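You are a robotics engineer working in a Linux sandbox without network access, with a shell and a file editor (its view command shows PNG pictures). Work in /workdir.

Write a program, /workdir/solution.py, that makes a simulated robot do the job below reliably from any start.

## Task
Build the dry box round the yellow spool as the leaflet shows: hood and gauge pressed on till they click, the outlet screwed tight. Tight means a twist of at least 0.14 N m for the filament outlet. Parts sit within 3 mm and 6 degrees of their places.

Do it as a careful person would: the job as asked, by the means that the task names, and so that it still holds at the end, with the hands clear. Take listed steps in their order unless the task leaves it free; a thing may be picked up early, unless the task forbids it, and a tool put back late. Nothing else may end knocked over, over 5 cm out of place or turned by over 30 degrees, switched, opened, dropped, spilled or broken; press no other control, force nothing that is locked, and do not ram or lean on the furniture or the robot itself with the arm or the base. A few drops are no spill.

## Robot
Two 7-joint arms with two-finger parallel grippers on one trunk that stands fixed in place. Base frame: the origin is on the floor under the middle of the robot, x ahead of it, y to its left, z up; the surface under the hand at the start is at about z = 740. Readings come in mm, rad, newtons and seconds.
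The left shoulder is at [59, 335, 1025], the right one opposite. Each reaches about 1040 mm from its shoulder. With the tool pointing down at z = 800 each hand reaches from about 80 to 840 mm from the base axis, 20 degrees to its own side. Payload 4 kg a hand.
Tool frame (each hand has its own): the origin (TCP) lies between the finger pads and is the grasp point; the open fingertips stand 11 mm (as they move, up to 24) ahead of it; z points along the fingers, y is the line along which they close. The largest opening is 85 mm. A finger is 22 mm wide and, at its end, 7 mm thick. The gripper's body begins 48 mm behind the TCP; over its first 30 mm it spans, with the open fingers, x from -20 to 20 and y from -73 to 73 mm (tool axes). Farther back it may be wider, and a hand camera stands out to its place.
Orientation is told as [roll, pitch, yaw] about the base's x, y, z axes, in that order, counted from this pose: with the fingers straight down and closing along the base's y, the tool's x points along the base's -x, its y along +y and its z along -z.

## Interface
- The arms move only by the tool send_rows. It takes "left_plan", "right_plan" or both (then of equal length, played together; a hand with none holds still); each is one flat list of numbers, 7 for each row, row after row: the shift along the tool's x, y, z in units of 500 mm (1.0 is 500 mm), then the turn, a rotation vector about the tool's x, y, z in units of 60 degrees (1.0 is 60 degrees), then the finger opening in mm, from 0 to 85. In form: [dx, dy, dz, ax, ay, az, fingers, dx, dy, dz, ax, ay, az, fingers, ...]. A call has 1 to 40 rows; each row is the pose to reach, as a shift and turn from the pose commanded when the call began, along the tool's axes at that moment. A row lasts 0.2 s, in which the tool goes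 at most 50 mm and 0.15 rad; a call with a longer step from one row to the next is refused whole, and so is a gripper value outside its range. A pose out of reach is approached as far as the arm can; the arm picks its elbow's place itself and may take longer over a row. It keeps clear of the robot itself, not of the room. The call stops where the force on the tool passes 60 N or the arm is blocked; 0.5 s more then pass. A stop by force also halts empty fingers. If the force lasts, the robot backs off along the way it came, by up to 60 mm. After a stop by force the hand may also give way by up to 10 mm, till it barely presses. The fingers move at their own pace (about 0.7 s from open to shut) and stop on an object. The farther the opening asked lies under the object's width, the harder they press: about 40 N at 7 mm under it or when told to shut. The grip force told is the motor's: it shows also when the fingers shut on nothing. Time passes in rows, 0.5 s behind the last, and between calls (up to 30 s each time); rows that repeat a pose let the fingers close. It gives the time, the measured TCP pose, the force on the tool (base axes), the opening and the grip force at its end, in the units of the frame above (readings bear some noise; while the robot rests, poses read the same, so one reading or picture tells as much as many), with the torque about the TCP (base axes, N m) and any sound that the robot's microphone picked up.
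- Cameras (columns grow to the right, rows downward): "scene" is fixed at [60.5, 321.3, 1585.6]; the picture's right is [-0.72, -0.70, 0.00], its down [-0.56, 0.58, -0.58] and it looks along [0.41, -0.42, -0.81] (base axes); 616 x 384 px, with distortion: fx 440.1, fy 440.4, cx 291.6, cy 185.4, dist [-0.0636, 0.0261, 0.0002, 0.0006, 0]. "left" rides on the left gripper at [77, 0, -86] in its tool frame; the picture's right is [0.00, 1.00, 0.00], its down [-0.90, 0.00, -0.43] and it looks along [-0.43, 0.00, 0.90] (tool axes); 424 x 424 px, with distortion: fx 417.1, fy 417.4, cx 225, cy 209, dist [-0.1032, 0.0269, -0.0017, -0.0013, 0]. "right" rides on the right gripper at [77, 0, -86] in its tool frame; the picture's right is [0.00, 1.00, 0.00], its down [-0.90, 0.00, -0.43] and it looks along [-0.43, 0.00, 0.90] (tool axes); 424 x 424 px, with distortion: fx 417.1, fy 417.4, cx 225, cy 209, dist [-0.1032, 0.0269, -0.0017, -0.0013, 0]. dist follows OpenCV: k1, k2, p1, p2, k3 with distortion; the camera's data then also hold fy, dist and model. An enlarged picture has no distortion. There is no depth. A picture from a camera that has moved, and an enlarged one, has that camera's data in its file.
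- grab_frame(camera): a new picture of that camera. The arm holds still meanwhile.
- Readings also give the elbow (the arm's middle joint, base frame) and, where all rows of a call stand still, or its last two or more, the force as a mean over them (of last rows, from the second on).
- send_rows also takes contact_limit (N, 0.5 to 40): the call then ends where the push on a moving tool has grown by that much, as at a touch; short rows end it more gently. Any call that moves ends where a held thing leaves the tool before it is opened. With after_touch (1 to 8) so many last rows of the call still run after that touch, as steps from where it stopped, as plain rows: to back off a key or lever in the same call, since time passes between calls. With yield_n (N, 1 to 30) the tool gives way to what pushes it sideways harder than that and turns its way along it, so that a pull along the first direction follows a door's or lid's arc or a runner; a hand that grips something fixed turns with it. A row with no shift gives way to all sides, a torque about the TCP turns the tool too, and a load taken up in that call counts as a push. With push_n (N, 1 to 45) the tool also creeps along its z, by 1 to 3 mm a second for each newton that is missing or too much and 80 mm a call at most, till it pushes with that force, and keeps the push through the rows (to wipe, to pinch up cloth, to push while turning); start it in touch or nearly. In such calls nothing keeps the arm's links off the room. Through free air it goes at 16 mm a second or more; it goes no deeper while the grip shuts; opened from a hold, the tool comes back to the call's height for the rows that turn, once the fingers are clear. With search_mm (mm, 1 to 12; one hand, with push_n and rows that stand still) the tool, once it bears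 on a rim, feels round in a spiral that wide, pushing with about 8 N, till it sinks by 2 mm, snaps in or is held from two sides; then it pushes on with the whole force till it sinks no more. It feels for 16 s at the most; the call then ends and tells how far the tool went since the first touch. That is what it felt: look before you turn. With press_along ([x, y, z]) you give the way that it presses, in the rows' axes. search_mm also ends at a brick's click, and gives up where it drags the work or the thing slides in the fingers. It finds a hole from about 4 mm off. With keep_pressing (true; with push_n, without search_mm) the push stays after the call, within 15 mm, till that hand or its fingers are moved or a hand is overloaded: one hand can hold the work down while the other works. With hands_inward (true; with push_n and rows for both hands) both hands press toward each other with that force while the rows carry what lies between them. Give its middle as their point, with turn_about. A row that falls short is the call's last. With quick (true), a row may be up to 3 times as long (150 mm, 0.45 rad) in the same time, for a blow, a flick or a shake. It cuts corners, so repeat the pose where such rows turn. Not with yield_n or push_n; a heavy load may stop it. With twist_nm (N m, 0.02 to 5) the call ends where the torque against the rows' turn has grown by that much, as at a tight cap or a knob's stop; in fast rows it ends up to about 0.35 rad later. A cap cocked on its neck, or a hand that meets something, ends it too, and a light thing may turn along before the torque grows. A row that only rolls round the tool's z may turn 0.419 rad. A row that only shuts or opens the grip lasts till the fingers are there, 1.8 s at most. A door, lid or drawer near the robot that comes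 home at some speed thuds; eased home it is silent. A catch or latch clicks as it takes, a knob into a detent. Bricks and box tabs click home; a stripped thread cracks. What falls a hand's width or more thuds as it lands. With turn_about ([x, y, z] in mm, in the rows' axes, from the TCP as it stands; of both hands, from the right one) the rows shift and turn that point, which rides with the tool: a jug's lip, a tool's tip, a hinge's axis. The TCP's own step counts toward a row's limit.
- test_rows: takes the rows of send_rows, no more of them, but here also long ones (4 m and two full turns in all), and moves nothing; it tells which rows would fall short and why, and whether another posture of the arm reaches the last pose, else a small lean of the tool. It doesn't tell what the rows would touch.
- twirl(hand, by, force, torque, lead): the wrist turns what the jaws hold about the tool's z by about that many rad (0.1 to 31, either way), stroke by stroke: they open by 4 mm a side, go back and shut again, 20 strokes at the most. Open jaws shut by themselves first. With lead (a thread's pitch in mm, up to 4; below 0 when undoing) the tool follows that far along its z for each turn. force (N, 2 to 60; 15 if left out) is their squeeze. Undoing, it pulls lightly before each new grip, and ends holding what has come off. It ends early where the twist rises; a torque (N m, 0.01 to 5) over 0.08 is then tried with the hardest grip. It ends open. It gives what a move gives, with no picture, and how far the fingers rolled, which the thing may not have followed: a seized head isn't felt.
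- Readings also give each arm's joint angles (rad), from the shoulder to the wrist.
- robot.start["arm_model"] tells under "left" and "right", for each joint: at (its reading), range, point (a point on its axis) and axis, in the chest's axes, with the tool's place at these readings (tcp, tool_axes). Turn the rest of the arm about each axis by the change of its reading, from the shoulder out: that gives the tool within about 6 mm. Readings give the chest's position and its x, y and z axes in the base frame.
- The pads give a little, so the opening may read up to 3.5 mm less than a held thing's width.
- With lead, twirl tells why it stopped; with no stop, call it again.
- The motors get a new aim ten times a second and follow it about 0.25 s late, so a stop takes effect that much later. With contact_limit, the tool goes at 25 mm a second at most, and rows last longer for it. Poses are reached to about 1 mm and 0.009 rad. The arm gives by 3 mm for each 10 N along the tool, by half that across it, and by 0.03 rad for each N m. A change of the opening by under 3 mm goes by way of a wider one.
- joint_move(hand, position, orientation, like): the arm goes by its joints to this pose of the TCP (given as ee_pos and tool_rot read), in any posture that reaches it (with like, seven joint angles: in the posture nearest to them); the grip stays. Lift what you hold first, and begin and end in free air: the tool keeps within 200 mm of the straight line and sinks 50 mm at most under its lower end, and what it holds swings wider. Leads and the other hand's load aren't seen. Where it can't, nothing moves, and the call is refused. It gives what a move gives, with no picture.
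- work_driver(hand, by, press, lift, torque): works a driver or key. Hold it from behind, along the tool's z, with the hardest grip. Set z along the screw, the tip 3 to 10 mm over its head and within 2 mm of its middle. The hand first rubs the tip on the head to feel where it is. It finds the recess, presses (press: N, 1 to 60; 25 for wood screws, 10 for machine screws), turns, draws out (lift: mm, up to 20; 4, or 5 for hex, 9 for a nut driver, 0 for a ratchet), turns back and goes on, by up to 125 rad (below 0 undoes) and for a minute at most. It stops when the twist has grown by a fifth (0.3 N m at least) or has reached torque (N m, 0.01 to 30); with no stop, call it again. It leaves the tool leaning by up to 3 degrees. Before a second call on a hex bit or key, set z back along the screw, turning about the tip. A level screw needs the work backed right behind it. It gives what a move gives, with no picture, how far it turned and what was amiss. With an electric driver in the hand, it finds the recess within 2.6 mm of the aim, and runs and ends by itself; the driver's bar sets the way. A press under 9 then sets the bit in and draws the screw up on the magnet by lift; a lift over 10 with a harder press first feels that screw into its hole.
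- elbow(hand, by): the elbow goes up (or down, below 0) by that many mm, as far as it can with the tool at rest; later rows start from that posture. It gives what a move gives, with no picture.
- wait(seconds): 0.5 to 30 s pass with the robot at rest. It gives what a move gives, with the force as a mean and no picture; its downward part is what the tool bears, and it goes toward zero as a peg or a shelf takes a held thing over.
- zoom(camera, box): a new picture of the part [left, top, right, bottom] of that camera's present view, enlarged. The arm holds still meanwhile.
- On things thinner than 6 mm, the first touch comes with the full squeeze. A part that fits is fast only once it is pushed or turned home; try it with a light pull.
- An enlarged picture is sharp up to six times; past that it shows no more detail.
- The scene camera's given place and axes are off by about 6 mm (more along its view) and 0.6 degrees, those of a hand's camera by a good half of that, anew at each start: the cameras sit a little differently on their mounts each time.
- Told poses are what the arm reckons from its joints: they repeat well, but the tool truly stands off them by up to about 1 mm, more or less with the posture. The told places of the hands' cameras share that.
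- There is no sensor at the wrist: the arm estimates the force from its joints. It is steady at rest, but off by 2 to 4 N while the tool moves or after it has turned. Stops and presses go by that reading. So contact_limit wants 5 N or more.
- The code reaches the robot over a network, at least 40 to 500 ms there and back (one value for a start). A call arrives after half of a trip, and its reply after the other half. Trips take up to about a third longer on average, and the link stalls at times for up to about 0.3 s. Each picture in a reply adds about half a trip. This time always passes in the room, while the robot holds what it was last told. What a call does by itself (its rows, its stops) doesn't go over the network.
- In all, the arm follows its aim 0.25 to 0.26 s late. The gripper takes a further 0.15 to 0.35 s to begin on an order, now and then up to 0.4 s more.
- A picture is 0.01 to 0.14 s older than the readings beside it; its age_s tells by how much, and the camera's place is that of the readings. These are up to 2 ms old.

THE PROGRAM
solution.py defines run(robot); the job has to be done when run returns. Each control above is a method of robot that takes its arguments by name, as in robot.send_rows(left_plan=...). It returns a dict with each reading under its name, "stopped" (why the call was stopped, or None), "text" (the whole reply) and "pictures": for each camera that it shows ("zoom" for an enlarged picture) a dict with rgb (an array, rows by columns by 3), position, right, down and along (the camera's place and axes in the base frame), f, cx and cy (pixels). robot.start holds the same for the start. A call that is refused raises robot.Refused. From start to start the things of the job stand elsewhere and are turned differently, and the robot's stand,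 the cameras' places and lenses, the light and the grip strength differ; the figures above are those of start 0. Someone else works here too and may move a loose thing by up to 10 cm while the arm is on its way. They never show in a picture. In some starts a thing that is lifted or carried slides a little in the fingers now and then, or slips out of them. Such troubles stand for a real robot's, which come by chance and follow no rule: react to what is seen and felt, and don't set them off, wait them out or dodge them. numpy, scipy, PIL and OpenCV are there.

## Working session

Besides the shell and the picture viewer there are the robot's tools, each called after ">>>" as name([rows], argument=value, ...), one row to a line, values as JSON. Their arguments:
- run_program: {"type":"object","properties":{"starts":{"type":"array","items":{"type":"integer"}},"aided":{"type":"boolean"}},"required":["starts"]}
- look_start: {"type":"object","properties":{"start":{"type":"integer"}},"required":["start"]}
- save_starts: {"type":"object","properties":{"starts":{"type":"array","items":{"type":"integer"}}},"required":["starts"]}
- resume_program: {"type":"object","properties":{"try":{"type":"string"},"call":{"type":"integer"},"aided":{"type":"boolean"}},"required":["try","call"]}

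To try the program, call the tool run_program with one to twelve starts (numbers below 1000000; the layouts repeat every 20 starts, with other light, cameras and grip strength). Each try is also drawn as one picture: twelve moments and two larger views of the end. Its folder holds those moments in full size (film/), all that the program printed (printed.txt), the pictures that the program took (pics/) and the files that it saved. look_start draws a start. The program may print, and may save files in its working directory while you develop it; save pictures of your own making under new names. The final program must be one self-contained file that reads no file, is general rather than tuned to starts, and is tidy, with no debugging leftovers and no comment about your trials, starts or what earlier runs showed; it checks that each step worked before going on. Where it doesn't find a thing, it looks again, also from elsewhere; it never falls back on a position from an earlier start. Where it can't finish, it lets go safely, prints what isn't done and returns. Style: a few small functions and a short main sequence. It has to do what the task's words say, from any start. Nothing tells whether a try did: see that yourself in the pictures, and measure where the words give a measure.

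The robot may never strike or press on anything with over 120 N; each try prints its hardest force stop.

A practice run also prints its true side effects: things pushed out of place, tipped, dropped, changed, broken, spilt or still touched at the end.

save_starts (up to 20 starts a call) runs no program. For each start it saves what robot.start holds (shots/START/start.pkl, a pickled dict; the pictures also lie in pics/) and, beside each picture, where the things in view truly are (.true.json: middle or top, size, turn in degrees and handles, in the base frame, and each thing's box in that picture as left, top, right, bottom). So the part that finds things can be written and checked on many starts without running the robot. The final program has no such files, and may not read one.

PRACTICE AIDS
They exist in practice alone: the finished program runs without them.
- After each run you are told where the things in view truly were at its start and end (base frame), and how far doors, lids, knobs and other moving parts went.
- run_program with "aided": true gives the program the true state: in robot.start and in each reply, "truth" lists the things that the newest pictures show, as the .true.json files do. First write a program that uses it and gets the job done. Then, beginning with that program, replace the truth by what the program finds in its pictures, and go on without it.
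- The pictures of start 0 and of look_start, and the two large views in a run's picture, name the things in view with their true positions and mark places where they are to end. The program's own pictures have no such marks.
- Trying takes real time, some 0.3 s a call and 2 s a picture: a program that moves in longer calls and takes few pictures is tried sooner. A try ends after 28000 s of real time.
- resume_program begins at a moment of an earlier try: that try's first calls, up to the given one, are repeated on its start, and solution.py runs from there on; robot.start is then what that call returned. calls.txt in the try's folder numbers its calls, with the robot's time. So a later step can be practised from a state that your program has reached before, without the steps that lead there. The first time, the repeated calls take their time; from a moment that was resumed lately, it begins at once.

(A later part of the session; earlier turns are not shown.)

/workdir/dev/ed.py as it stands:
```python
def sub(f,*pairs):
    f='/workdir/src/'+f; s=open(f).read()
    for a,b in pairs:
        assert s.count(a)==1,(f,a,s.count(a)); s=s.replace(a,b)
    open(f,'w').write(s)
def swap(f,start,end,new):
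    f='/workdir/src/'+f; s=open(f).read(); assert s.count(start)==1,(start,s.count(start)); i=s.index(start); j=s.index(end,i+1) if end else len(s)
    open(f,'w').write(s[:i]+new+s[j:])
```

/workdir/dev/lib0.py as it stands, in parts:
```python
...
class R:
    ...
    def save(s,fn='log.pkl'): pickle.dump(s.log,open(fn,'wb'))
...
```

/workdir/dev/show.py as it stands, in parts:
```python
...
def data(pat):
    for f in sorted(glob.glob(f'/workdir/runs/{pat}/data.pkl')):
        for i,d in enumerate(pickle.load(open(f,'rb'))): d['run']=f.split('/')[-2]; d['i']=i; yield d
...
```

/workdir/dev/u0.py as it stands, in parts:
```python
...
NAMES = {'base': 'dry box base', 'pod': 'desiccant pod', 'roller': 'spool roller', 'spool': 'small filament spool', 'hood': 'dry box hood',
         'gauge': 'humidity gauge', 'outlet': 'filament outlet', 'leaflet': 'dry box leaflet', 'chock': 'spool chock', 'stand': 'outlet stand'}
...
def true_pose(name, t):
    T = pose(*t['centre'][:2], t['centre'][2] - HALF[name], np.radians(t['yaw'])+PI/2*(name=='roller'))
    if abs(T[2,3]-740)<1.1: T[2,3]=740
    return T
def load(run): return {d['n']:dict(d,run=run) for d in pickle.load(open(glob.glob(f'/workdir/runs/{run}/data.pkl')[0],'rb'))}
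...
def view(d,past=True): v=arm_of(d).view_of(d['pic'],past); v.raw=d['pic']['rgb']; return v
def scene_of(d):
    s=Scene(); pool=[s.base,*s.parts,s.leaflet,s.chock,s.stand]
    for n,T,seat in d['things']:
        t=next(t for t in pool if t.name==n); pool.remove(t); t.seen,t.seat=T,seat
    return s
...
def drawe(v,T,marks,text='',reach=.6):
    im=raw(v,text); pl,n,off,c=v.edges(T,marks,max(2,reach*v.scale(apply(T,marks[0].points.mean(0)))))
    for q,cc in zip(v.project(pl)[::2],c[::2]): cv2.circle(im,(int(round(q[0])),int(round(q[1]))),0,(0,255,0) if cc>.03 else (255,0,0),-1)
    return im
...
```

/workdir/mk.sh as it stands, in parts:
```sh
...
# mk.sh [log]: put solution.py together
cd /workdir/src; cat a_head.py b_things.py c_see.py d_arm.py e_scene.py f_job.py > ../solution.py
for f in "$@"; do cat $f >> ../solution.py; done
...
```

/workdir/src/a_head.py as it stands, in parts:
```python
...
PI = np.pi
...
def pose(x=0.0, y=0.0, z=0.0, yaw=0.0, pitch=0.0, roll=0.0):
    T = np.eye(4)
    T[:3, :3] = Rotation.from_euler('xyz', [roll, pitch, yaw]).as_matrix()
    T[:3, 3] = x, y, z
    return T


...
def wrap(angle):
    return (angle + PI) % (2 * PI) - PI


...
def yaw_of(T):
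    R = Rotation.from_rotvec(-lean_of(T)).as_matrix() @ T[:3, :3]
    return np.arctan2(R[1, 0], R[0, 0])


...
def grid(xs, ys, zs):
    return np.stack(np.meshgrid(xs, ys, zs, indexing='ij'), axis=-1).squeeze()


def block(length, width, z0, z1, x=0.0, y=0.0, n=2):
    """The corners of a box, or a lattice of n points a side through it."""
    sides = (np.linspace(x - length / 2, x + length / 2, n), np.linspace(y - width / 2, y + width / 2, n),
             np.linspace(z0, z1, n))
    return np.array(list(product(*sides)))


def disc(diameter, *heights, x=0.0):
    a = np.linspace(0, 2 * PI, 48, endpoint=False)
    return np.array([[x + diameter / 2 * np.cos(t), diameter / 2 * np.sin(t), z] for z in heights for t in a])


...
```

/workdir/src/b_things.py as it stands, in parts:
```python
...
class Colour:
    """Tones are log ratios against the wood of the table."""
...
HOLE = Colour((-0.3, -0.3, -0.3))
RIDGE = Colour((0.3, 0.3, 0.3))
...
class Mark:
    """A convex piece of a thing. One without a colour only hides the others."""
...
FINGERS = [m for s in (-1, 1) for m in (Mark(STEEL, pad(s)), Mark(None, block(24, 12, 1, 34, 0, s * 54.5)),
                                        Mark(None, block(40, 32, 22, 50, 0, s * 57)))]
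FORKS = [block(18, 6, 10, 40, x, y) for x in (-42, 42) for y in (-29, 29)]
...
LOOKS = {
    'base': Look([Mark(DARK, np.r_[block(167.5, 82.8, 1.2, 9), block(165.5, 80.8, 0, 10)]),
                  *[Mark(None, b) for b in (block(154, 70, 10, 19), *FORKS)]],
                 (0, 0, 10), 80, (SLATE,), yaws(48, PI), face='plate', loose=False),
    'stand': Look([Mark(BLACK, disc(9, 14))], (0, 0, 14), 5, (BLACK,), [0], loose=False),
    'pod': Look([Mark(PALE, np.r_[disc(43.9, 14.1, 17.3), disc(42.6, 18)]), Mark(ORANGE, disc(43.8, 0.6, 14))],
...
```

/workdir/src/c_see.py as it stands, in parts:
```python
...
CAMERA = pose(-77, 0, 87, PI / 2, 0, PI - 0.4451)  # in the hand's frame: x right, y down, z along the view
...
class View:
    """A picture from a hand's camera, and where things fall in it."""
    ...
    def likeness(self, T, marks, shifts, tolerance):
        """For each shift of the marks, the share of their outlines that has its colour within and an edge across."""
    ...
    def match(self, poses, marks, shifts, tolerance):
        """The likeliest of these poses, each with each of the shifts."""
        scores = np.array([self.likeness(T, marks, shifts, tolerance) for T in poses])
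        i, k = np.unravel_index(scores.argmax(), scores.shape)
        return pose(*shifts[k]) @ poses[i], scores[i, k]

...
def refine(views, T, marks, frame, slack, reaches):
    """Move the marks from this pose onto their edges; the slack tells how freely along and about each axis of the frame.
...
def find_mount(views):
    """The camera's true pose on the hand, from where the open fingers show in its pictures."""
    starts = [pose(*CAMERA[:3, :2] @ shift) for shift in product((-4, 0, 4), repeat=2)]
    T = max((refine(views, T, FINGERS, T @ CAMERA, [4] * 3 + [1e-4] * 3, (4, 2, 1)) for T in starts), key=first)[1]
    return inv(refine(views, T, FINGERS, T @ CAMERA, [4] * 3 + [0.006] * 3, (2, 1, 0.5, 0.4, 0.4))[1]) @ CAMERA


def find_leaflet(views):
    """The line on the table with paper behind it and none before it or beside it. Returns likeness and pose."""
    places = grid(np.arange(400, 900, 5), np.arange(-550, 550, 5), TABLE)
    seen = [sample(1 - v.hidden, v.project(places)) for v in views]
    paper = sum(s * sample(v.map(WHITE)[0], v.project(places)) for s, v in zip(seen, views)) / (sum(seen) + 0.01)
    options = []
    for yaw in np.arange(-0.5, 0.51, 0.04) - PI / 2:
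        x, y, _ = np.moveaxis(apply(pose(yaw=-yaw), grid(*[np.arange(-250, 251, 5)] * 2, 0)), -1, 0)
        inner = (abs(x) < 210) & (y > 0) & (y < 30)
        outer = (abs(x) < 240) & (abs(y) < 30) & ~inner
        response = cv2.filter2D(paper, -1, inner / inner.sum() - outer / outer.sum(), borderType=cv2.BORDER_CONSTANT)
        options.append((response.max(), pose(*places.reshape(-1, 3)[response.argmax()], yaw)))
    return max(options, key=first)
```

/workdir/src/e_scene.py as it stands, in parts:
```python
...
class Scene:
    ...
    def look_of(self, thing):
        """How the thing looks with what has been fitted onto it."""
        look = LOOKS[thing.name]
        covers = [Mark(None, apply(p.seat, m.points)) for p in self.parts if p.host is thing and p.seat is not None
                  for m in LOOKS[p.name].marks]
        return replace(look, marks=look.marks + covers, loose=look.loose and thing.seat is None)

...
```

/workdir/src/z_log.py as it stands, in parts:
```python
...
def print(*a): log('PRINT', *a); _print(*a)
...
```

```bash
cd /workdir/dev; cat > y3.py <<'E'
from y0 import *
L=pickle.load(open('/tmp/base_list.pkl','rb')); Ds={r:load(r) for r in {r for r,n in L}}
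rng=np.random.default_rng(0)
TRIM=[Mark(RIDGE,block(150,1.7,19.5,19.5,0,s*32.2),-1) for s in (-1,1)]+[Mark(RIDGE,block(1.7,66,19.5,19.5,s*74.1),-1) for s in (-1,1)]+[Mark(RIDGE,disc(50.4,15),-2),Mark(HOLE,disc(47.5,15),-1)]
CH=Colour((-1,0,1),(0.1,9))
SH=Colour((-0.3,-0.3,-0.3))
V={'trim':TRIM+[Mark(None,b) for b in FORKS],
   'trim+top':TRIM+[Mark(CH,block(166,82,10,10),-3)]+[Mark(None,b) for b in FORKS],
   'trim+hull':TRIM+[Mark(CH,LOOKS['base'].marks[0].points,-3)]+[Mark(None,b) for b in FORKS],
   'trim+top+forks':TRIM+[Mark(CH,block(166,82,10,10),-3)]+[Mark(SH,block(18,6,10,30,x,y)) for x in (-42,42) for y in (-29,29)]+[Mark(None,block(18,6,30,40,x,y),1) for x in (-42,42) for y in (-29,29)],
   }
def lock(view,T,marks):
    span=np.arange(-7,7.1,1.0)
    T,sc=view.match([T@pose(yaw=a) for a in (0,-0.02,0.02)],marks,grid(span,span,0).reshape(-1,3),0.8)
    sh,T=refine([view],T,marks,pose(*T[:3,3]),[4,4,1e-3,1e-4,1e-4,0.05],(1.2,0.6))
    return sh,T,view.likeness(T,marks,np.zeros((1,3)),0.8)[0]
if __name__=='__main__':
  for k in sys.argv[1:]:
    R=[];t0=time.time()
    for r,n in L:
        d=Ds[r][n]; v=view(d); s=scene_of(d); cov=s.look_of(s.base).marks[6:]; X=true_pose('base',[t for t in d['truth'] if t['name']==NAMES['base']][0])
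        sh,T,lk=lock(v,pose(*rng.uniform(-5,5,2))@X@pose(yaw=rng.uniform(-.02,.02)),V[k]+cov)
        a=rng.choice([0,PI/2,PI,-PI/2,rng.uniform(0,7)]); m=rng.uniform(12,40)
        sh2,T2,lk2=lock(v,X@pose(m*np.cos(a),m*np.sin(a)),V[k]+cov)
        e=(T-X)[:3,3]@v.hand[:3,:3]; R.append([e[0],e[1],np.degrees(wrap(yaw_of(T)-yaw_of(X))),sh,lk,sh2,lk2])
        if abs(e).max()>1.5 or sh<.45 or lk<.3: print('  ',r,n,d['load'],np.array(R[-1]))
    R=np.array(R); print(k,'t',(time.time()-t0)/len(L)/2,'mean',R[:,:3].mean(0),'sd',R[:,:3].std(0)); print(np.percentile(R[:,3:],[0,5,25,50,75,95,100],axis=0).T)
E
python y3.py trim trim+top > /tmp/o1 & python y3.py trim+hull trim+top+forks > /tmp/o2; wait; cat /tmp/o1 /tmp/o2
```

```text
   034_start1 174 None [-0.61  3.12 -1.51  0.21  0.45  0.16  0.37]
   035_start15 57 pod [-2.9  -0.11  0.63  0.22  0.46  0.07  0.3 ]
   035_start15 69 pod [-3.87  1.06  0.76  0.17  0.47  0.07  0.25]
   035_start15 80 pod [-3.25 -0.34  0.82  0.22  0.45  0.05  0.2 ]
   035_start15 91 pod [-3.88  0.86 -0.04  0.18  0.49  0.06  0.28]
   035_start15 122 pod [-3.14 -2.03  0.01  0.19  0.5   0.07  0.32]
   035_start19 169 None [ 0.52 -1.17 -0.37  0.34  0.54  0.21  0.34]
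   035_start19 172 None [ 1.35 -0.25  0.43  0.16  0.44  0.12  0.33]
   035_start19 185 spool [0.28 0.56 0.58 0.21 0.62 0.1  0.24]
   035_start2 84 roller [-0.35  1.99  0.3   0.54  0.66  0.06  0.34]
   035_start2 98 roller [-0.29  1.44  0.46  0.45  0.65  0.06  0.11]
   035_start2 102 roller [-0.26  1.34  0.5   0.44  0.58  0.05  0.27]
   035_start2 116 roller [-0.51  0.74  0.49  0.41  0.6   0.06  0.28]
   035_start5 172 None [ 3.66  0.18 -1.81  0.16  0.46  0.26  0.35]
   035_start5 187 hood [-1.15  0.53  0.17  0.42  0.62  0.23  0.44]
   035_start7 201 None [ 0.33 -1.26 -0.69  0.28  0.43  0.26  0.33]
   035_start18 28 None [4.34 2.77 0.34 0.32 0.49 0.16 0.38]
   035_start18 29 None [-6.05  1.46  0.24  0.1   0.09  0.08  0.15]
   035_start18 39 None [5.34 1.26 0.35 0.14 0.38 0.23 0.32]
   035_start5 28 None [ 1.55 -1.36  0.12  0.76  0.74  0.06  0.24]
   035_start5 188 hood [-1.16  0.48  0.14  0.43  0.62  0.09  0.32]
   035_start6 343 None [-1.81  0.66  0.24  0.73  0.75  0.07  0.18]
trim t 0.13222937400524432 mean [-0.32  0.09  0.15] sd [1.52 0.85 0.4 ]
[[0.1  0.17 0.46 0.59 0.71 0.79 0.86]
 [0.09 0.45 0.6  0.66 0.73 0.78 0.83]
 [0.03 0.04 0.07 0.09 0.13 0.26 0.65]
 [0.11 0.15 0.23 0.3  0.37 0.47 0.61]]
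   034_start1 174 None [-1.38 -0.35 -0.65  0.26  0.48  0.06  0.32]
   035_start15 57 pod [-1.78 -4.47  0.62  0.33  0.5   0.07  0.2 ]
   035_start15 69 pod [-3.81  0.49  0.58  0.2   0.53  0.16  0.29]
   035_start15 80 pod [-3.49  0.54  0.84  0.22  0.51  0.05  0.21]
   035_start15 91 pod [-2.43 -4.81 -0.05  0.36  0.5   0.06  0.19]
   035_start15 122 pod [-3.18 -4.53  0.25  0.34  0.5   0.19  0.33]
   035_start19 169 None [ 0.42 -1.16 -0.36  0.3   0.5   0.05  0.3 ]
   035_start19 172 None [1.43 0.04 0.64 0.18 0.4  0.08 0.34]
   035_start19 185 spool [0.21 0.6  0.56 0.28 0.65 0.07 0.27]
   035_start2 84 roller [-0.31  1.55  0.56  0.55  0.73  0.27  0.49]
   035_start2 116 roller [-0.49  0.83  0.65  0.43  0.64  0.08  0.24]
   035_start5 158 spool [-0.13 -1.5   0.    0.64  0.67  0.06  0.3 ]
   035_start5 172 None [-0.74 -3.06 -1.32  0.24  0.43  0.07  0.33]
   035_start5 187 hood [-1.13  0.16  0.25  0.44  0.61  0.13  0.4 ]
   035_start5 193 hood [-0.9  -0.05  0.13  0.45  0.55  0.18  0.3 ]
   035_start7 201 None [ 0.13 -0.07  0.34  0.37  0.51  0.08  0.29]
   035_start18 28 None [4.34 2.77 0.34 0.24 0.47 0.04 0.25]
   035_start18 29 None [-0.53 10.44  0.43  0.3   0.13  0.03  0.02]
   035_start18 39 None [4.99 2.34 0.54 0.16 0.31 0.06 0.15]
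   035_start2 28 None [0.09 1.52 0.25 0.73 0.82 0.17 0.3 ]
   035_start5 28 None [ 1.54 -1.43  0.09  0.62  0.76  0.13  0.31]
   035_start5 188 hood [-1.13  0.19  0.25  0.44  0.61  0.17  0.31]
   035_start5 190 hood [-1.16  0.29  0.09  0.41  0.64  0.08  0.35]
   035_start6 343 None [-1.81  0.65  0.22  0.61  0.79  0.13  0.34]
trim+top t 0.19581157733232546 mean [-0.32 -0.02  0.21] sd [1.22 1.69 0.33]
[[0.16 0.24 0.47 0.59 0.64 0.75 0.81]
 [0.13 0.47 0.64 0.71 0.76 0.82 0.88]
 [0.02 0.04 0.06 0.08 0.13 0.26 0.3 ]
 [0.02 0.18 0.25 0.31 0.36 0.48 0.56]]
   034_start1 174 None [-1.07 -0.32 -0.41  0.3   0.5   0.14  0.24]
   035_start15 57 pod [-2.21 -1.19  0.23  0.13  0.48  0.06  0.32]
   035_start15 69 pod [-2.24 -5.35  0.75  0.19  0.51  0.06  0.29]
   035_start15 80 pod [-1.56 -5.5   0.44  0.16  0.51  0.07  0.22]
   035_start15 91 pod [-3.62 -0.17 -0.04  0.2   0.49  0.05  0.3 ]
   035_start15 122 pod [-3.34  0.1  -0.37  0.19  0.49  0.07  0.31]
   035_start19 169 None [ 0.59 -1.18 -0.37  0.3   0.52  0.16  0.27]
   035_start19 172 None [ 0.84 -0.24  0.57  0.16  0.43  0.09  0.25]
   035_start19 185 spool [0.26 0.76 0.45 0.42 0.65 0.05 0.25]
   035_start2 84 roller [-0.31  2.01  0.29  0.45  0.65  0.04  0.4 ]
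   035_start2 98 roller [-0.28  1.49  0.42  0.36  0.64  0.03  0.13]
   035_start2 102 roller [-0.25  1.33  0.46  0.42  0.49  0.05  0.25]
   035_start2 116 roller [-0.51  0.7   0.47  0.34  0.51  0.04  0.24]
   035_start2 125 roller [5.6  0.68 0.49 0.08 0.48 0.25 0.39]
   035_start5 85 None [-0.33 -0.13  0.12  0.43  0.73  0.07  0.26]
   035_start5 172 None [-0.29 -1.45 -0.03  0.29  0.48  0.22  0.27]
   035_start5 187 hood [-1.17  0.55  0.2   0.37  0.63  0.14  0.2 ]
   035_start5 193 hood [-0.99 -0.09  0.19  0.34  0.6   0.25  0.44]
   035_start6 64 pod [-0.94  0.59  0.23  0.39  0.68  0.09  0.31]
   035_start7 201 None [ 0.18 -0.35  0.27  0.3   0.51  0.13  0.26]
   035_start18 28 None [ 5.56  2.07 -0.34  0.16  0.47  0.05  0.32]
   035_start18 29 None [1.49 7.88 0.27 0.16 0.08 0.17 0.1 ]
   035_start18 39 None [6.39 2.49 0.63 0.19 0.43 0.23 0.23]
   035_start5 28 None [ 1.56 -1.25  0.1   0.59  0.66  0.21  0.34]
   035_start5 188 hood [-1.17  0.56  0.2   0.38  0.62  0.08  0.28]
   035_start5 190 hood [-1.17  0.54  0.2   0.39  0.66  0.12  0.36]
   035_start6 343 None [-1.8   0.65  0.23  0.59  0.71  0.07  0.2 ]
trim+hull t 0.1937209291335864 mean [-0.15 -0.02  0.18] sd [1.48 1.45 0.26]
[[0.08 0.16 0.39 0.54 0.6  0.66 0.7 ]
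 [0.08 0.47 0.62 0.67 0.71 0.77 0.79]
 [0.02 0.03 0.06 0.09 0.13 0.23 0.33]
 [0.1  0.15 0.24 0.29 0.35 0.44 0.51]]
   034_start1 174 None [-1.39 -0.35 -0.65  0.25  0.47  0.06  0.33]
   035_start15 57 pod [-1.78 -4.47  0.62  0.3   0.48  0.06  0.19]
   035_start15 69 pod [-3.82  0.48  0.58  0.2   0.51  0.16  0.28]
   035_start15 80 pod [-3.49  0.54  0.84  0.2   0.49  0.06  0.2 ]
   035_start15 91 pod [-2.43 -4.81 -0.05  0.32  0.47  0.06  0.17]
   035_start15 122 pod [-3.18 -4.53  0.25  0.31  0.46  0.13  0.33]
   035_start19 169 None [ 0.41 -1.17 -0.36  0.29  0.5   0.09  0.3 ]
   035_start19 172 None [1.3  0.04 0.63 0.2  0.41 0.09 0.34]
   035_start19 185 spool [0.22 0.6  0.57 0.28 0.63 0.07 0.25]
   035_start2 84 roller [-0.32  1.56  0.53  0.54  0.7   0.25  0.44]
   035_start2 116 roller [-0.47  0.84  0.6   0.41  0.62  0.08  0.22]
   035_start5 98 roller [-0.27  0.    0.2   0.44  0.67  0.05  0.16]
   035_start5 158 spool [-0.13 -1.5   0.    0.64  0.65  0.06  0.3 ]
   035_start5 172 None [-0.83  0.11  1.3   0.22  0.46  0.08  0.33]
   035_start5 187 hood [-1.13  0.16  0.25  0.44  0.6   0.13  0.4 ]
   035_start5 193 hood [-0.9  -0.05  0.13  0.43  0.53  0.17  0.3 ]
   035_start7 201 None [ 0.13 -0.08  0.35  0.37  0.51  0.07  0.27]
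   035_start18 28 None [4.34 2.78 0.34 0.23 0.47 0.05 0.24]
   035_start18 29 None [-0.85 10.99  0.4   0.28  0.12  0.03  0.02]
   035_start18 39 None [6.14 2.52 1.31 0.19 0.37 0.06 0.14]
   035_start2 28 None [0.09 1.51 0.25 0.71 0.79 0.16 0.29]
   035_start5 28 None [ 1.55 -1.39  0.09  0.59  0.73  0.11  0.29]
   035_start5 188 hood [-1.14  0.19  0.25  0.44  0.6   0.18  0.31]
   035_start5 190 hood [-1.16  0.29  0.09  0.41  0.63  0.16  0.34]
   035_start6 343 None [-1.79  0.65  0.22  0.59  0.76  0.13  0.32]
trim+top+forks t 0.23667075695135656 mean [-0.31  0.03  0.25] sd [1.29 1.7  0.32]
[[0.19 0.22 0.44 0.55 0.63 0.72 0.77]
 [0.12 0.46 0.63 0.68 0.73 0.79 0.86]
 [0.03 0.04 0.06 0.09 0.13 0.2  0.29]
 [0.02 0.17 0.24 0.3  0.35 0.45 0.52]]
```

```bash
cd /workdir; grep mount runs/03[345]*/log.txt | cut -c1-140; for s in 15 18; do sed -n '1,/LOWER/p' runs/035_start$s/log.txt | cut -c1-135 | head -32; done
```

```text
runs/034_start1/log.txt:  14   17.8 mount [3.7 1.4 5.5] [ 1.9 -3.1  4.1] share 0.68
runs/034_start1/log.txt:  25   36.6 mount [-0.3 -0.4  5.2] [-3.4 -7.9 -2.9] share 0.67
runs/035_start15/log.txt:  14   22.9 mount [-4.1 -2.2  5.2] [ 5.9  2.3 -4.8] share 0.32
runs/035_start15/log.txt:  25   42.5 mount [ 0.9  0.7 -0.2] [ 2.4  5.  -6. ] share 0.66
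runs/035_start16/log.txt:  14   17.4 mount [-2.2  2.4  3.9] [ 2.   0.2 -6.6] share 0.90
runs/035_start16/log.txt:  25   35.2 mount [-0.3 -0.   0.1] [-5.3  3.4  1.8] share 0.62
runs/035_start18/log.txt:  14   16.7 mount [-0.2 -0.5  2.8] [1.1 1.1 2.2] share 0.80
runs/035_start18/log.txt:  25   36.0 mount [2.3 5.3 2.9] [ 0.2  2.5 -3.3] share 0.35
runs/035_start19/log.txt:  14   19.6 mount [-1.1 -0.1  3.7] [ 4.2  6.1 -2.8] share 0.88
runs/035_start19/log.txt:  25   39.2 mount [ 1.1 -1.   4.4] [ 2.8 -3.7 -3.6] share 0.71
runs/035_start2/log.txt:  14   17.5 mount [-2.7  2.3  2.1] [2.  1.6 2.3] share 0.84
runs/035_start2/log.txt:  25   37.1 mount [-3.2 -1.7 -0.1] [3.8 1.9 2.8] share 0.75
runs/035_start5/log.txt:  14   17.1 mount [ 2.4  0.6 -3.5] [3.4 0.9 2.6] share 0.64
runs/035_start5/log.txt:  25   35.9 mount [-1.3 -1.   4.6] [ 2.2 -0.4 -0.9] share 0.57
runs/035_start6/log.txt:  14   29.8 mount [ 2.  -1.1 -0.1] [ 1.9 -2.5 -7.6] share 0.92
runs/035_start6/log.txt:  25   50.2 mount [-1.4  2.7  3.6] [1.2 0.2 5.2] share 0.65
runs/035_start7/log.txt:  14   28.2 mount [ 2.3 -1.2  2.7] [-1.3 -2.7 -4.4] share 0.83
runs/035_start7/log.txt:  25   45.5 mount [1.7 2.1 1.5] [-0.3  0.4  0.1] share 0.72
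  14   22.9 mount [-4.1 -2.2  5.2] [ 5.9  2.3 -4.8] share 0.32
  25   42.5 mount [ 0.9  0.7 -0.2] [ 2.4  5.  -6. ] share 0.66
  25   42.5 leaflet 0.67 [856  78 873] yaw -91 tilt 0
  28   47.2    examine base 0.77 [537  38 760] yaw 112 tilt 0 ERR [ 0.  -1.1 -0. ] 0.3 truetilt 0
  29   47.2    examine pod 0.99 [ 504 -133  749] yaw 1 tilt 0 ERR [ 0.4 -0.9  0. ]  truetilt 0
  30   47.2    examine roller 0.88 [399 279 753] yaw 168 tilt 0 ERR [ 0.5 -0.7 -0. ] 0.4 truetilt 90
  31   47.2    examine roller 0.93 [357  99 753] yaw 32 tilt 0 ERR [ 0.8 -0.8  0. ] 0.1 truetilt 90
  32   47.2    examine spool 0.46 [518 246 817] yaw 132 tilt 0 ERR [ 0.4 -0.7  0. ] 0.6 truetilt 90
  33   47.2    examine gauge 0.89 [ 355 -203  749] yaw 0 tilt 0 ERR [ 0.8 -0.7  0.5]  truetilt 0
  34   47.2    examine outlet 0.82 [574 -98 754] yaw -1 tilt 0 ERR [ 0.4 -0.7  0. ]  truetilt 0
  35   47.2    examine stand 0.82 [376 -32 747] yaw -0 tilt 0 ERR [ 0.9 -2.2  0. ]  truetilt 0
  38   57.2    examine spool 0.81 [518 246 817] yaw 132 tilt 0 ERR [ 0.2 -0.7 -0. ] 0.8 truetilt 90
  44   74.1    examine hood 0.68 [ 621 -239  840] yaw 18 tilt 0 ERR [ 2.2 -2.2 -0. ] 0.1 truetilt 0
  44   74.1 SURVEY done
  46   80.3    examine pod 0.93 [ 501 -135  749] yaw 1 tilt 0 ERR [-2.9 -3.2 -0. ]  truetilt 0
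  48   85.7    examine pod 0.97 [ 504 -127  755] yaw 0 tilt 3 ERR [-0.3  5.1  5.6]  truetilt 0
  48   85.7 PICK pod right [ 503. -128.  776.] twist 5.6 lean 0.05 cost 10 True
  54   99.3    grip 0.32 [ -0.2  -1.7 -33.3] lean [ 0.1 -0. ] w 43.5  [-2.2 -1.2  2. ]  truetilt 0
  56  103.8    grip 0.55 [ -0.2  -1.9 -33.3] lean [ 0. -0.] w 43.5  [-2.4 -0.5  2.1]  truetilt 3
  57  103.8    track base True 0.45 [534  39 760] yaw 113 tilt 0 ERR [-3.1  0.7 -0. ] 0.6 truetilt 0
  59  106.4    grip 0.52 [ -0.2  -1.9 -33.3] lean [-0.1 -0. ] w 43.5  [-2.  -1.2  2. ]  truetilt 3
  65  115.8   LOWER pod proud 3.2 F 5.34 lag [0.6 0.2 4.4] [] stretch 605
  14   16.7 mount [-0.2 -0.5  2.8] [1.1 1.1 2.2] share 0.80
  25   36.0 mount [2.3 5.3 2.9] [ 0.2  2.5 -3.3] share 0.35
  25   36.0 leaflet 0.70 [756 -51 873] yaw -93 tilt 0
  28   40.6    examine base 0.70 [475  26 760] yaw 112 tilt 0 ERR [ 6.1 -1.3  0. ] 0.4 truetilt 0
  29   40.6    examine base 0.47 [206 -24 760] yaw 91 tilt 0 ERR [-263.2  -51.2   -0. ] -21.2 truetilt 0
  30   40.6    examine pod 0.99 [305  51 763] yaw -4 tilt 1 ERR [ 1.6 -0.3 13.8]  truetilt 0
  31   40.6    examine roller 0.94 [344 120 753] yaw -0 tilt 0 ERR [2.9 1.4 0. ] 0.6 truetilt 90
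  32   40.6    examine roller 0.87 [348 219 753] yaw 167 tilt 0 ERR [2.2 3.4 0. ] 1.0 truetilt 90
  33   40.6    examine spool 0.51 [543 204 817] yaw 149 tilt 0 ERR [3.7 6.9 0. ] -0.4 truetilt 90
  34   40.6    examine gauge 0.80 [ 359 -178  750] yaw 1 tilt 0 ERR [ 6.  -5.4  0.5]  truetilt 0
  35   40.6    examine outlet 0.98 [592 -29 754] yaw 0 tilt 0 ERR [10.7  0.9  0. ]  truetilt 0
  36   40.6    examine stand 0.74 [328 -84 747] yaw 0 tilt 0 ERR [ 3.4 -4.4  0. ]  truetilt 0
  39   52.8    examine base 0.40 [482  31 760] yaw 112 tilt 0 ERR [12.9  4.3 -0. ] 0.3 truetilt 0
  40   52.8    examine spool 0.70 [549 199 817] yaw 149 tilt 0 ERR [10.3  1.8  0. ] -0.2 truetilt 90
  44   66.3    examine base 0.74 [468  31 760] yaw 113 tilt 0 ERR [-0.7  3.8  0. ] 0.6 truetilt 0
  47   71.7    examine hood 0.72 [ 355 -225  840] yaw 108 tilt 0 ERR [-27.5  94.9   0. ] 2.6 truetilt 0
  47   71.7 SURVEY done
  50   84.5    examine pod 0.98 [304  51 763] yaw -1 tilt 1 ERR [ 0.7 -0.3 13.8]  truetilt 0
  52   86.6    examine pod 0.98 [304  51 763] yaw -1 tilt 1 ERR [ 1.4  0.1 13.8]  truetilt 0
  52   86.6 PICK pod left [305.  51. 784.] twist 2.15 lean 0.02 cost 4 True
  55   92.6 PRINT Trouble with the pod: the fingers missed it
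  61  100.2    examine pod 0.00 none
  63  100.2    examine pod 0.98 [375  67 761] yaw -57 tilt 4 ERR [ 1.3  1.7 12.2]  truetilt 0
  66  116.8    examine pod 0.97 [376  65 750] yaw -59 tilt 3 ERR [ 2.2 -0.2  0.6]  truetilt 0
  68  121.9    examine pod 0.99 [375  65 750] yaw -63 tilt 3 ERR [ 1.1 -0.   0.6]  truetilt 0
  68  121.9 PICK pod right [372.  62. 770.] twist 2.71 lean 0.29 cost 299 False
  74  134.0    grip 0.72 [  4.5  -0.2 -29.4] lean [  0.1 -17.2] w 44.0  [-0.3 -0.5  0.2]  truetilt 0
  76  137.1    grip 0.74 [  4.6  -0.1 -29.5] lean [  0.1 -17.2] w 44.0  [-0.6  0.3 -0.6]  truetilt 3
  80  143.1   LOWER pod proud 1.0 F 5.66 lag [-0.1  1.   3. ] [] stretch 378
```

```bash
cd /workdir; ls runs/035_start15 runs/035_start15/pics | head -50; cat runs/035_start15/pics/005*.json 2>/dev/null | head -30; head -30 runs/035_start15/calls.txt | cut -c1-150
```

```text
runs/035_start15:
calls.txt
data.pkl
film
film.png
joints.txt
log.txt
pics
printed.txt
solution.py

runs/035_start15/pics:
000_left.json
000_left.png
000_right.json
000_right.png
000_scene.json
000_scene.png
007_zoom.json
007_zoom.png
008_zoom.json
008_zoom.png
010_zoom.json
010_zoom.png
012_zoom.json
012_zoom.png
013_zoom.json
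013_zoom.png
015_zoom.json
015_zoom.png
016_zoom.json
016_zoom.png
017_zoom.json
017_zoom.png
018_zoom.json
018_zoom.png
020_zoom.json
020_zoom.png
024_zoom.json
024_zoom.png
025_zoom.json
025_zoom.png
026_zoom.json
026_zoom.png
029_zoom.json
029_zoom.png
030_zoom.json
030_zoom.png
031_zoom.json
031_zoom.png
1 1.0 s send_rows
2 4.5 s joint_move
3 5.8 s send_rows
4 13.6 s joint_move
5 13.8 s zoom
6 14.1 s zoom
7 18.4 s send_rows
8 18.6 s zoom
9 18.9 s zoom
10 19.2 s zoom
11 22.9 s send_rows
12 23.0 s zoom
13 23.3 s zoom
14 23.6 s zoom
15 26.9 s zoom
16 27.2 s zoom
17 33.8 s send_rows
18 38.1 s send_rows
19 38.3 s zoom
20 38.6 s zoom
21 38.9 s zoom
22 42.5 s send_rows
23 42.7 s zoom
24 43.0 s zoom
25 43.2 s zoom
26 47.2 s send_rows
27 47.4 s zoom
28 48.1 s zoom
29 48.6 s zoom
30 49.0 s zoom
```

```bash
cd /workdir; cat runs/035_start15/pics/007_zoom.json; echo; cd dev; cat > y4.py <<'E'
from y0 import *
import json
from PIL import Image
def fingerviews(run,arm):
    fs=sorted(glob.glob(f'/workdir/runs/{run}/pics/*_zoom.json'))[:16]; fs=fs[:8] if arm=='right' else fs[8:]
    D=load(run); wood=[d['wood'] for d in D.values() if d['hand']==arm][-1]; out=[]
    for i in (0,1,3,4,6,7):
        j=json.load(open(fs[i])); j['rgb']=np.array(Image.open(fs[i][:-4]+'png').convert('RGB')); v=View(j,np.eye(4),CAMERA,wood); v.raw=j['rgb']; out.append(v)
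    return out
if __name__=='__main__':
    ims=[]
    for run,arm in (('035_start15','right'),('035_start18','left')):
        V=fingerviews(run,arm); M=find_mount(V); print((inv(CAMERA)@M)[:3,3])
        ims+=[drawe(v,CAMERA@inv(M),FINGERS) for v in V]
    save('/tmp/m.png',ims,3)
E
python y4.py
```

```text
{"position": [382.9, -444.7, 1186.8], "right": [0.9995, -0.0308, 0.0017], "down": [-0.0285, -0.9016, 0.4316], "along": [-0.0118, -0.4315, -0.902], "f": 1026.0, "cx": 584.3, "cy": -135.9, "age_s": 0.016}
[-4.13 -2.18  5.17]
[2.3  5.28 2.92]
```

View /tmp/m.png

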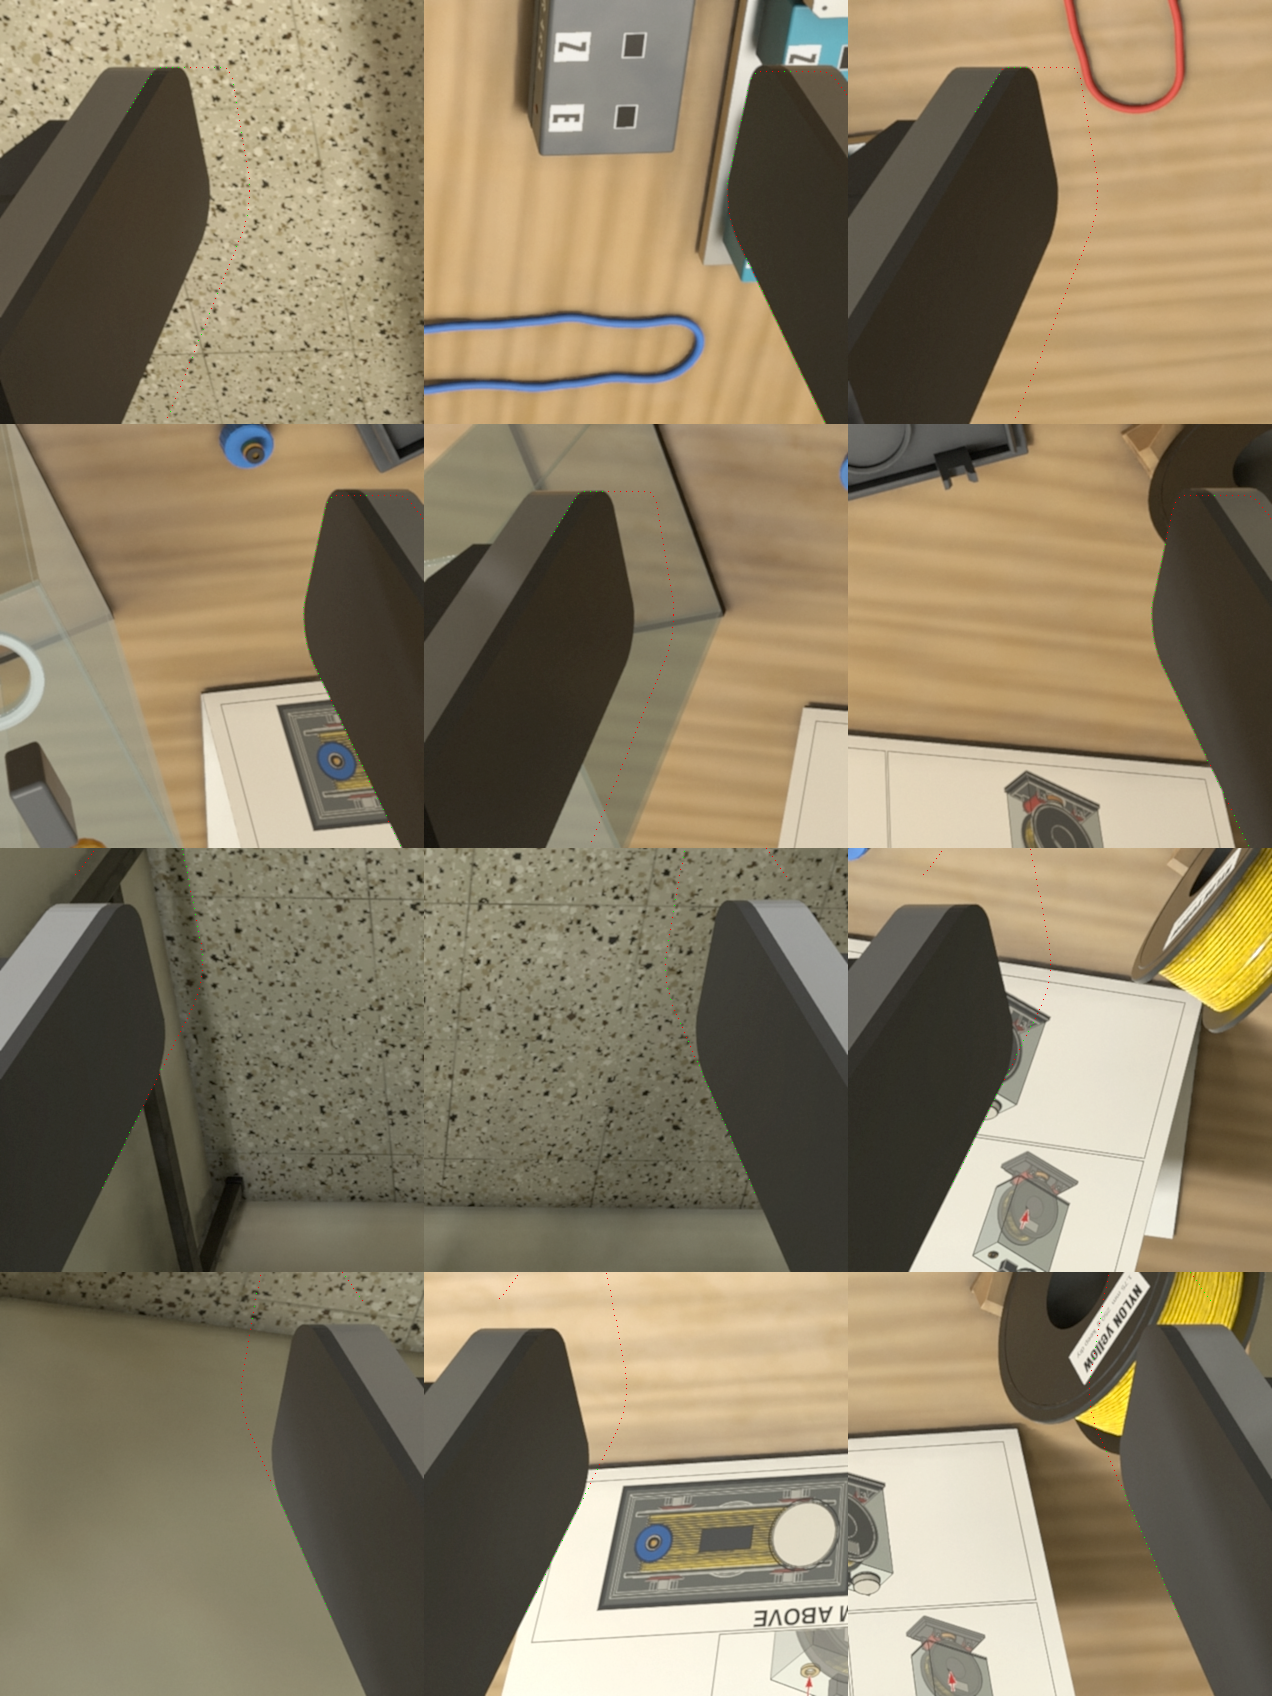

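```bash
cd /workdir/dev; cat > y5.py <<'E'
from y4 import *
def find_mount2(views):
    shifts = grid(*[np.arange(-10, 10.1, 1.25)] * 3).reshape(-1, 3)
    sc=sum(v.likeness(np.eye(4), FINGERS, shifts, 1.2) for v in views)/len(views)
    T = pose(*shifts[np.argmax(sc)])
    sh,T2=refine(views, T, FINGERS, T @ CAMERA, [4] * 3 + [0.006] * 3, (2, 1, 0.5, 0.4, 0.4))
    return inv(T2) @ CAMERA,sh,sc.max(),(T2-T)[:3,3]
for run in RUNS:
  if run>='034':
    for arm in ('right','left'):
        V=fingerviews(run,arm); t0=time.time(); M,sh,sc,dd=find_mount2(V); old=[d['mount'] for d in load(run).values() if d['hand']==arm][-1]
        print(run,arm,(inv(CAMERA)@M)[:3,3],Rotation.from_matrix((inv(CAMERA)@M)[:3,:3]).as_rotvec()*1000,'sh %.2f sc %.2f'%(sh,sc),dd,'diff',(inv(old)@M)[:3,3],'%.1f'%(time.time()-t0))
E
python y5.py
```

```text
034_start1 right [3.7  1.37 5.47] [ 1.89 -3.13  4.06] sh 0.68 sc 0.59 [ 0.33 -0.74 -0.52] diff [-0.  0. -0.] 1.1
034_start1 left [-0.28 -0.43  5.24] [-3.39 -7.88 -2.91] sh 0.67 sc 0.61 [ 0.35 -0.23 -1.58] diff [-0. -0.  0.] 0.7
035_start15 right [-1.79 -0.89 11.42] [3.86 4.4  1.52] sh 0.76 sc 0.61 [-1.32  0.15  0.97] diff [2.31 1.34 6.25] 0.9
035_start15 left [ 0.91  0.7  -0.2 ] [ 2.39  5.03 -6.03] sh 0.66 sc 0.61 [-0.35 -0.41 -0.3 ] diff [-0. -0.  0.] 0.7
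035_start16 right [-2.19  2.4   3.87] [ 1.94  0.17 -6.55] sh 0.90 sc 0.68 [0.09 0.73 0.11] diff [ 0. -0.  0.] 0.9
035_start16 left [-0.28 -0.01  0.11] [-5.27  3.4   1.77] sh 0.62 sc 0.61 [ 0.75 -0.05 -0.3 ] diff [-0.  0. -0.] 0.6
035_start18 right [-0.22 -0.49  2.8 ] [1.05 1.05 2.24] sh 0.80 sc 0.62 [-0.68  0.17 -0.93] diff [ 0. -0.  0.] 0.8
035_start18 left [ 2.95  0.5  13.35] [2.18 0.9  4.39] sh 0.71 sc 0.49 [-1.02 -0.4   1.99] diff [ 0.64 -4.78 10.42] 0.7
035_start19 right [-1.13 -0.09  3.67] [ 4.24  6.13 -2.82] sh 0.88 sc 0.67 [-1.14  0.38  1.17] diff [ 0. -0. -0.] 0.7
035_start19 left [ 1.1  -1.01  4.39] [ 2.82 -3.68 -3.6 ] sh 0.71 sc 0.63 [ 0.5   0.43 -0.4 ] diff [ 0. -0.  0.] 0.8
035_start2 right [-2.72  2.34  2.15] [1.97 1.59 2.31] sh 0.84 sc 0.67 [ 0.88  0.12 -1.43] diff [ 0. -0.  0.] 0.7
035_start2 left [-3.19 -1.7  -0.11] [3.78 1.86 2.84] sh 0.75 sc 0.63 [-0.6   0.58  0.92] diff [ 0.  0. -0.] 0.7
035_start5 right [ 2.37  0.57 -3.48] [3.39 0.88 2.58] sh 0.64 sc 0.62 [ 0.04  0.11 -1.87] diff [ 0.   -0.01  0.  ] 0.7
035_start5 left [-1.3  -0.99  4.59] [ 2.15 -0.37 -0.87] sh 0.57 sc 0.55 [-0.91  0.06  0.99] diff [ 0.  0. -0.] 0.9
035_start6 right [ 2.02 -1.1  -0.07] [ 1.9  -2.53 -7.6 ] sh 0.92 sc 0.69 [-1.33  0.51  0.55] diff [ 0. -0.  0.] 0.7
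035_start6 left [-1.36  2.7   3.61] [1.24 0.16 5.25] sh 0.65 sc 0.59 [-0.14  0.25 -0.32] diff [ 0. -0.  0.] 0.7
035_start7 right [ 2.35 -1.21  2.7 ] [-1.34 -2.71 -4.42] sh 0.83 sc 0.65 [ 1.06  0.3  -0.91] diff [ 0. -0.  0.] 0.7
035_start7 left [1.74 2.11 1.53] [-0.27  0.35  0.13] sh 0.72 sc 0.59 [-0.08  0.73  0.46] diff [ 0.  0. -0.] 0.7
```

```bash
cd /workdir/dev; python - <<'E'
from ed import *
swap('c_see.py',"    starts = [pose(*CAMERA[:3, :2] @ shift)","\n\ndef find_leaflet",'''    shifts = grid(*[np.arange(-10, 10.1, 1.25)] * 2, np.arange(-22, 27, 2)).reshape(-1, 3) @ -CAMERA[:3, :3].T
    T = pose(*shifts[np.argmax(sum(v.likeness(np.eye(4), FINGERS, shifts, 1.2) for v in views))])
    return inv(refine(views, T, FINGERS, T @ CAMERA, [4] * 3 + [0.006] * 3, (2, 1, 0.5, 0.4, 0.4))[1]) @ CAMERA
''')
E
cat > y6.py <<'E'
from y4 import *
for run,arm in (('035_start15','right'),('035_start18','left')):
    M=find_mount(fingerviews(run,arm)); print((inv(CAMERA)@M)[:3,3])
    p=f'/workdir/runs/{run}/data.pkl'; D=pickle.load(open(p,'rb'))
    for d in D:
        if d['hand']==arm: d['mount']=M
    pickle.dump(D,open(p,'wb'))
E
python y6.py; python y3.py trim  > /tmp/o1 & python y3.py trim+top > /tmp/o2; wait; cat /tmp/o1 /tmp/o2
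```

```text
[-1.79 -0.88 11.42]
[ 2.95  0.49 13.35]
   034_start1 174 None [-0.61  3.12 -1.51  0.21  0.45  0.16  0.37]
   035_start19 169 None [ 0.52 -1.17 -0.37  0.34  0.54  0.21  0.34]
   035_start19 172 None [ 1.35 -0.25  0.43  0.16  0.44  0.12  0.33]
   035_start19 185 spool [0.28 0.56 0.58 0.21 0.62 0.1  0.24]
   035_start2 84 roller [-0.35  1.99  0.3   0.54  0.66  0.06  0.34]
   035_start2 98 roller [-0.29  1.44  0.46  0.45  0.65  0.06  0.11]
   035_start2 102 roller [-0.26  1.34  0.5   0.44  0.58  0.05  0.27]
   035_start2 116 roller [-0.51  0.74  0.49  0.41  0.6   0.06  0.28]
   035_start5 172 None [ 3.66  0.18 -1.81  0.16  0.46  0.26  0.35]
   035_start5 187 hood [-1.15  0.53  0.17  0.42  0.62  0.23  0.44]
   035_start7 201 None [ 0.33 -1.26 -0.69  0.28  0.43  0.26  0.33]
   035_start18 29 None [-4.6   8.69 -0.64  0.22  0.07  0.09  0.13]
   035_start18 39 None [ 0.05  1.59 -0.09  0.81  0.71  0.06  0.18]
   035_start5 28 None [ 1.55 -1.36  0.12  0.76  0.74  0.06  0.24]
   035_start5 188 hood [-1.16  0.48  0.14  0.43  0.62  0.09  0.32]
   035_start6 343 None [-1.81  0.66  0.24  0.73  0.75  0.07  0.18]
trim t 0.13077429777536637 mean [-0.2   0.23  0.11] sd [0.9  1.23 0.4 ]
[[0.16 0.22 0.52 0.6  0.72 0.8  0.86]
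 [0.07 0.46 0.62 0.67 0.73 0.78 0.83]
 [0.03 0.04 0.06 0.09 0.13 0.26 0.65]
 [0.11 0.15 0.23 0.3  0.37 0.49 0.61]]
   034_start1 174 None [-1.13 -0.5  -0.5   0.29  0.48  0.13  0.24]
   035_start15 122 pod [-0.22  1.07 -0.3   0.39  0.72  0.11  0.37]
   035_start19 169 None [ 0.32 -1.16 -0.36  0.27  0.51  0.15  0.26]
   035_start19 172 None [ 0.74 -0.2   0.43  0.12  0.42  0.09  0.26]
   035_start2 84 roller [-0.43  2.01  0.3   0.6   0.74  0.05  0.41]
   035_start2 102 roller [-0.53  1.4   0.7   0.33  0.63  0.03  0.3 ]
   035_start2 116 roller [-0.48  0.83  0.64  0.43  0.64  0.05  0.29]
   035_start5 158 spool [-0.13 -1.5   0.    0.63  0.67  0.08  0.26]
   035_start5 172 None [-0.32 -1.61 -0.1   0.31  0.47  0.22  0.27]
   035_start5 187 hood [-1.13  0.17  0.26  0.43  0.61  0.14  0.21]
   035_start5 193 hood [-0.91 -0.05  0.13  0.44  0.55  0.17  0.37]
   035_start7 201 None [ 0.13 -0.07  0.35  0.37  0.51  0.2   0.27]
   035_start18 29 None [-4.76  8.61 -0.14  0.41  0.13  0.39  0.14]
   035_start18 39 None [ 0.01  1.58 -0.08  0.83  0.74  0.09  0.18]
   035_start2 28 None [0.09 1.52 0.25 0.74 0.82 0.08 0.4 ]
   035_start5 28 None [ 1.55 -1.42  0.09  0.63  0.76  0.06  0.27]
   035_start5 188 hood [-1.13  0.16  0.25  0.41  0.61  0.08  0.26]
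   035_start5 190 hood [-1.15  0.12  0.24  0.43  0.63  0.24  0.35]
   035_start6 343 None [-1.8   0.65  0.22  0.61  0.79  0.07  0.2 ]
trim+top t 0.1925531885562799 mean [-0.31  0.15  0.18] sd [0.79 1.19 0.27]
[[0.12 0.33 0.5  0.59 0.67 0.77 0.83]
 [0.13 0.5  0.67 0.72 0.76 0.82 0.88]
 [0.02 0.03 0.07 0.09 0.13 0.24 0.63]
 [0.1  0.15 0.24 0.3  0.38 0.47 0.69]]
```

```bash
cd /workdir; ls runs | wc -l; grep -l "slipped" runs/*/printed.txt | wc -l; grep -H -i -E "slip|slid" runs/*/printed.txt | cut -c1-150 | sed 's/printed.txt//' | head -70
```

```text
59
0
runs/035_start2/:Trouble with the roller: it slid in the fingers
runs/035_start2/:Trouble with the roller: it slid in the fingers
```

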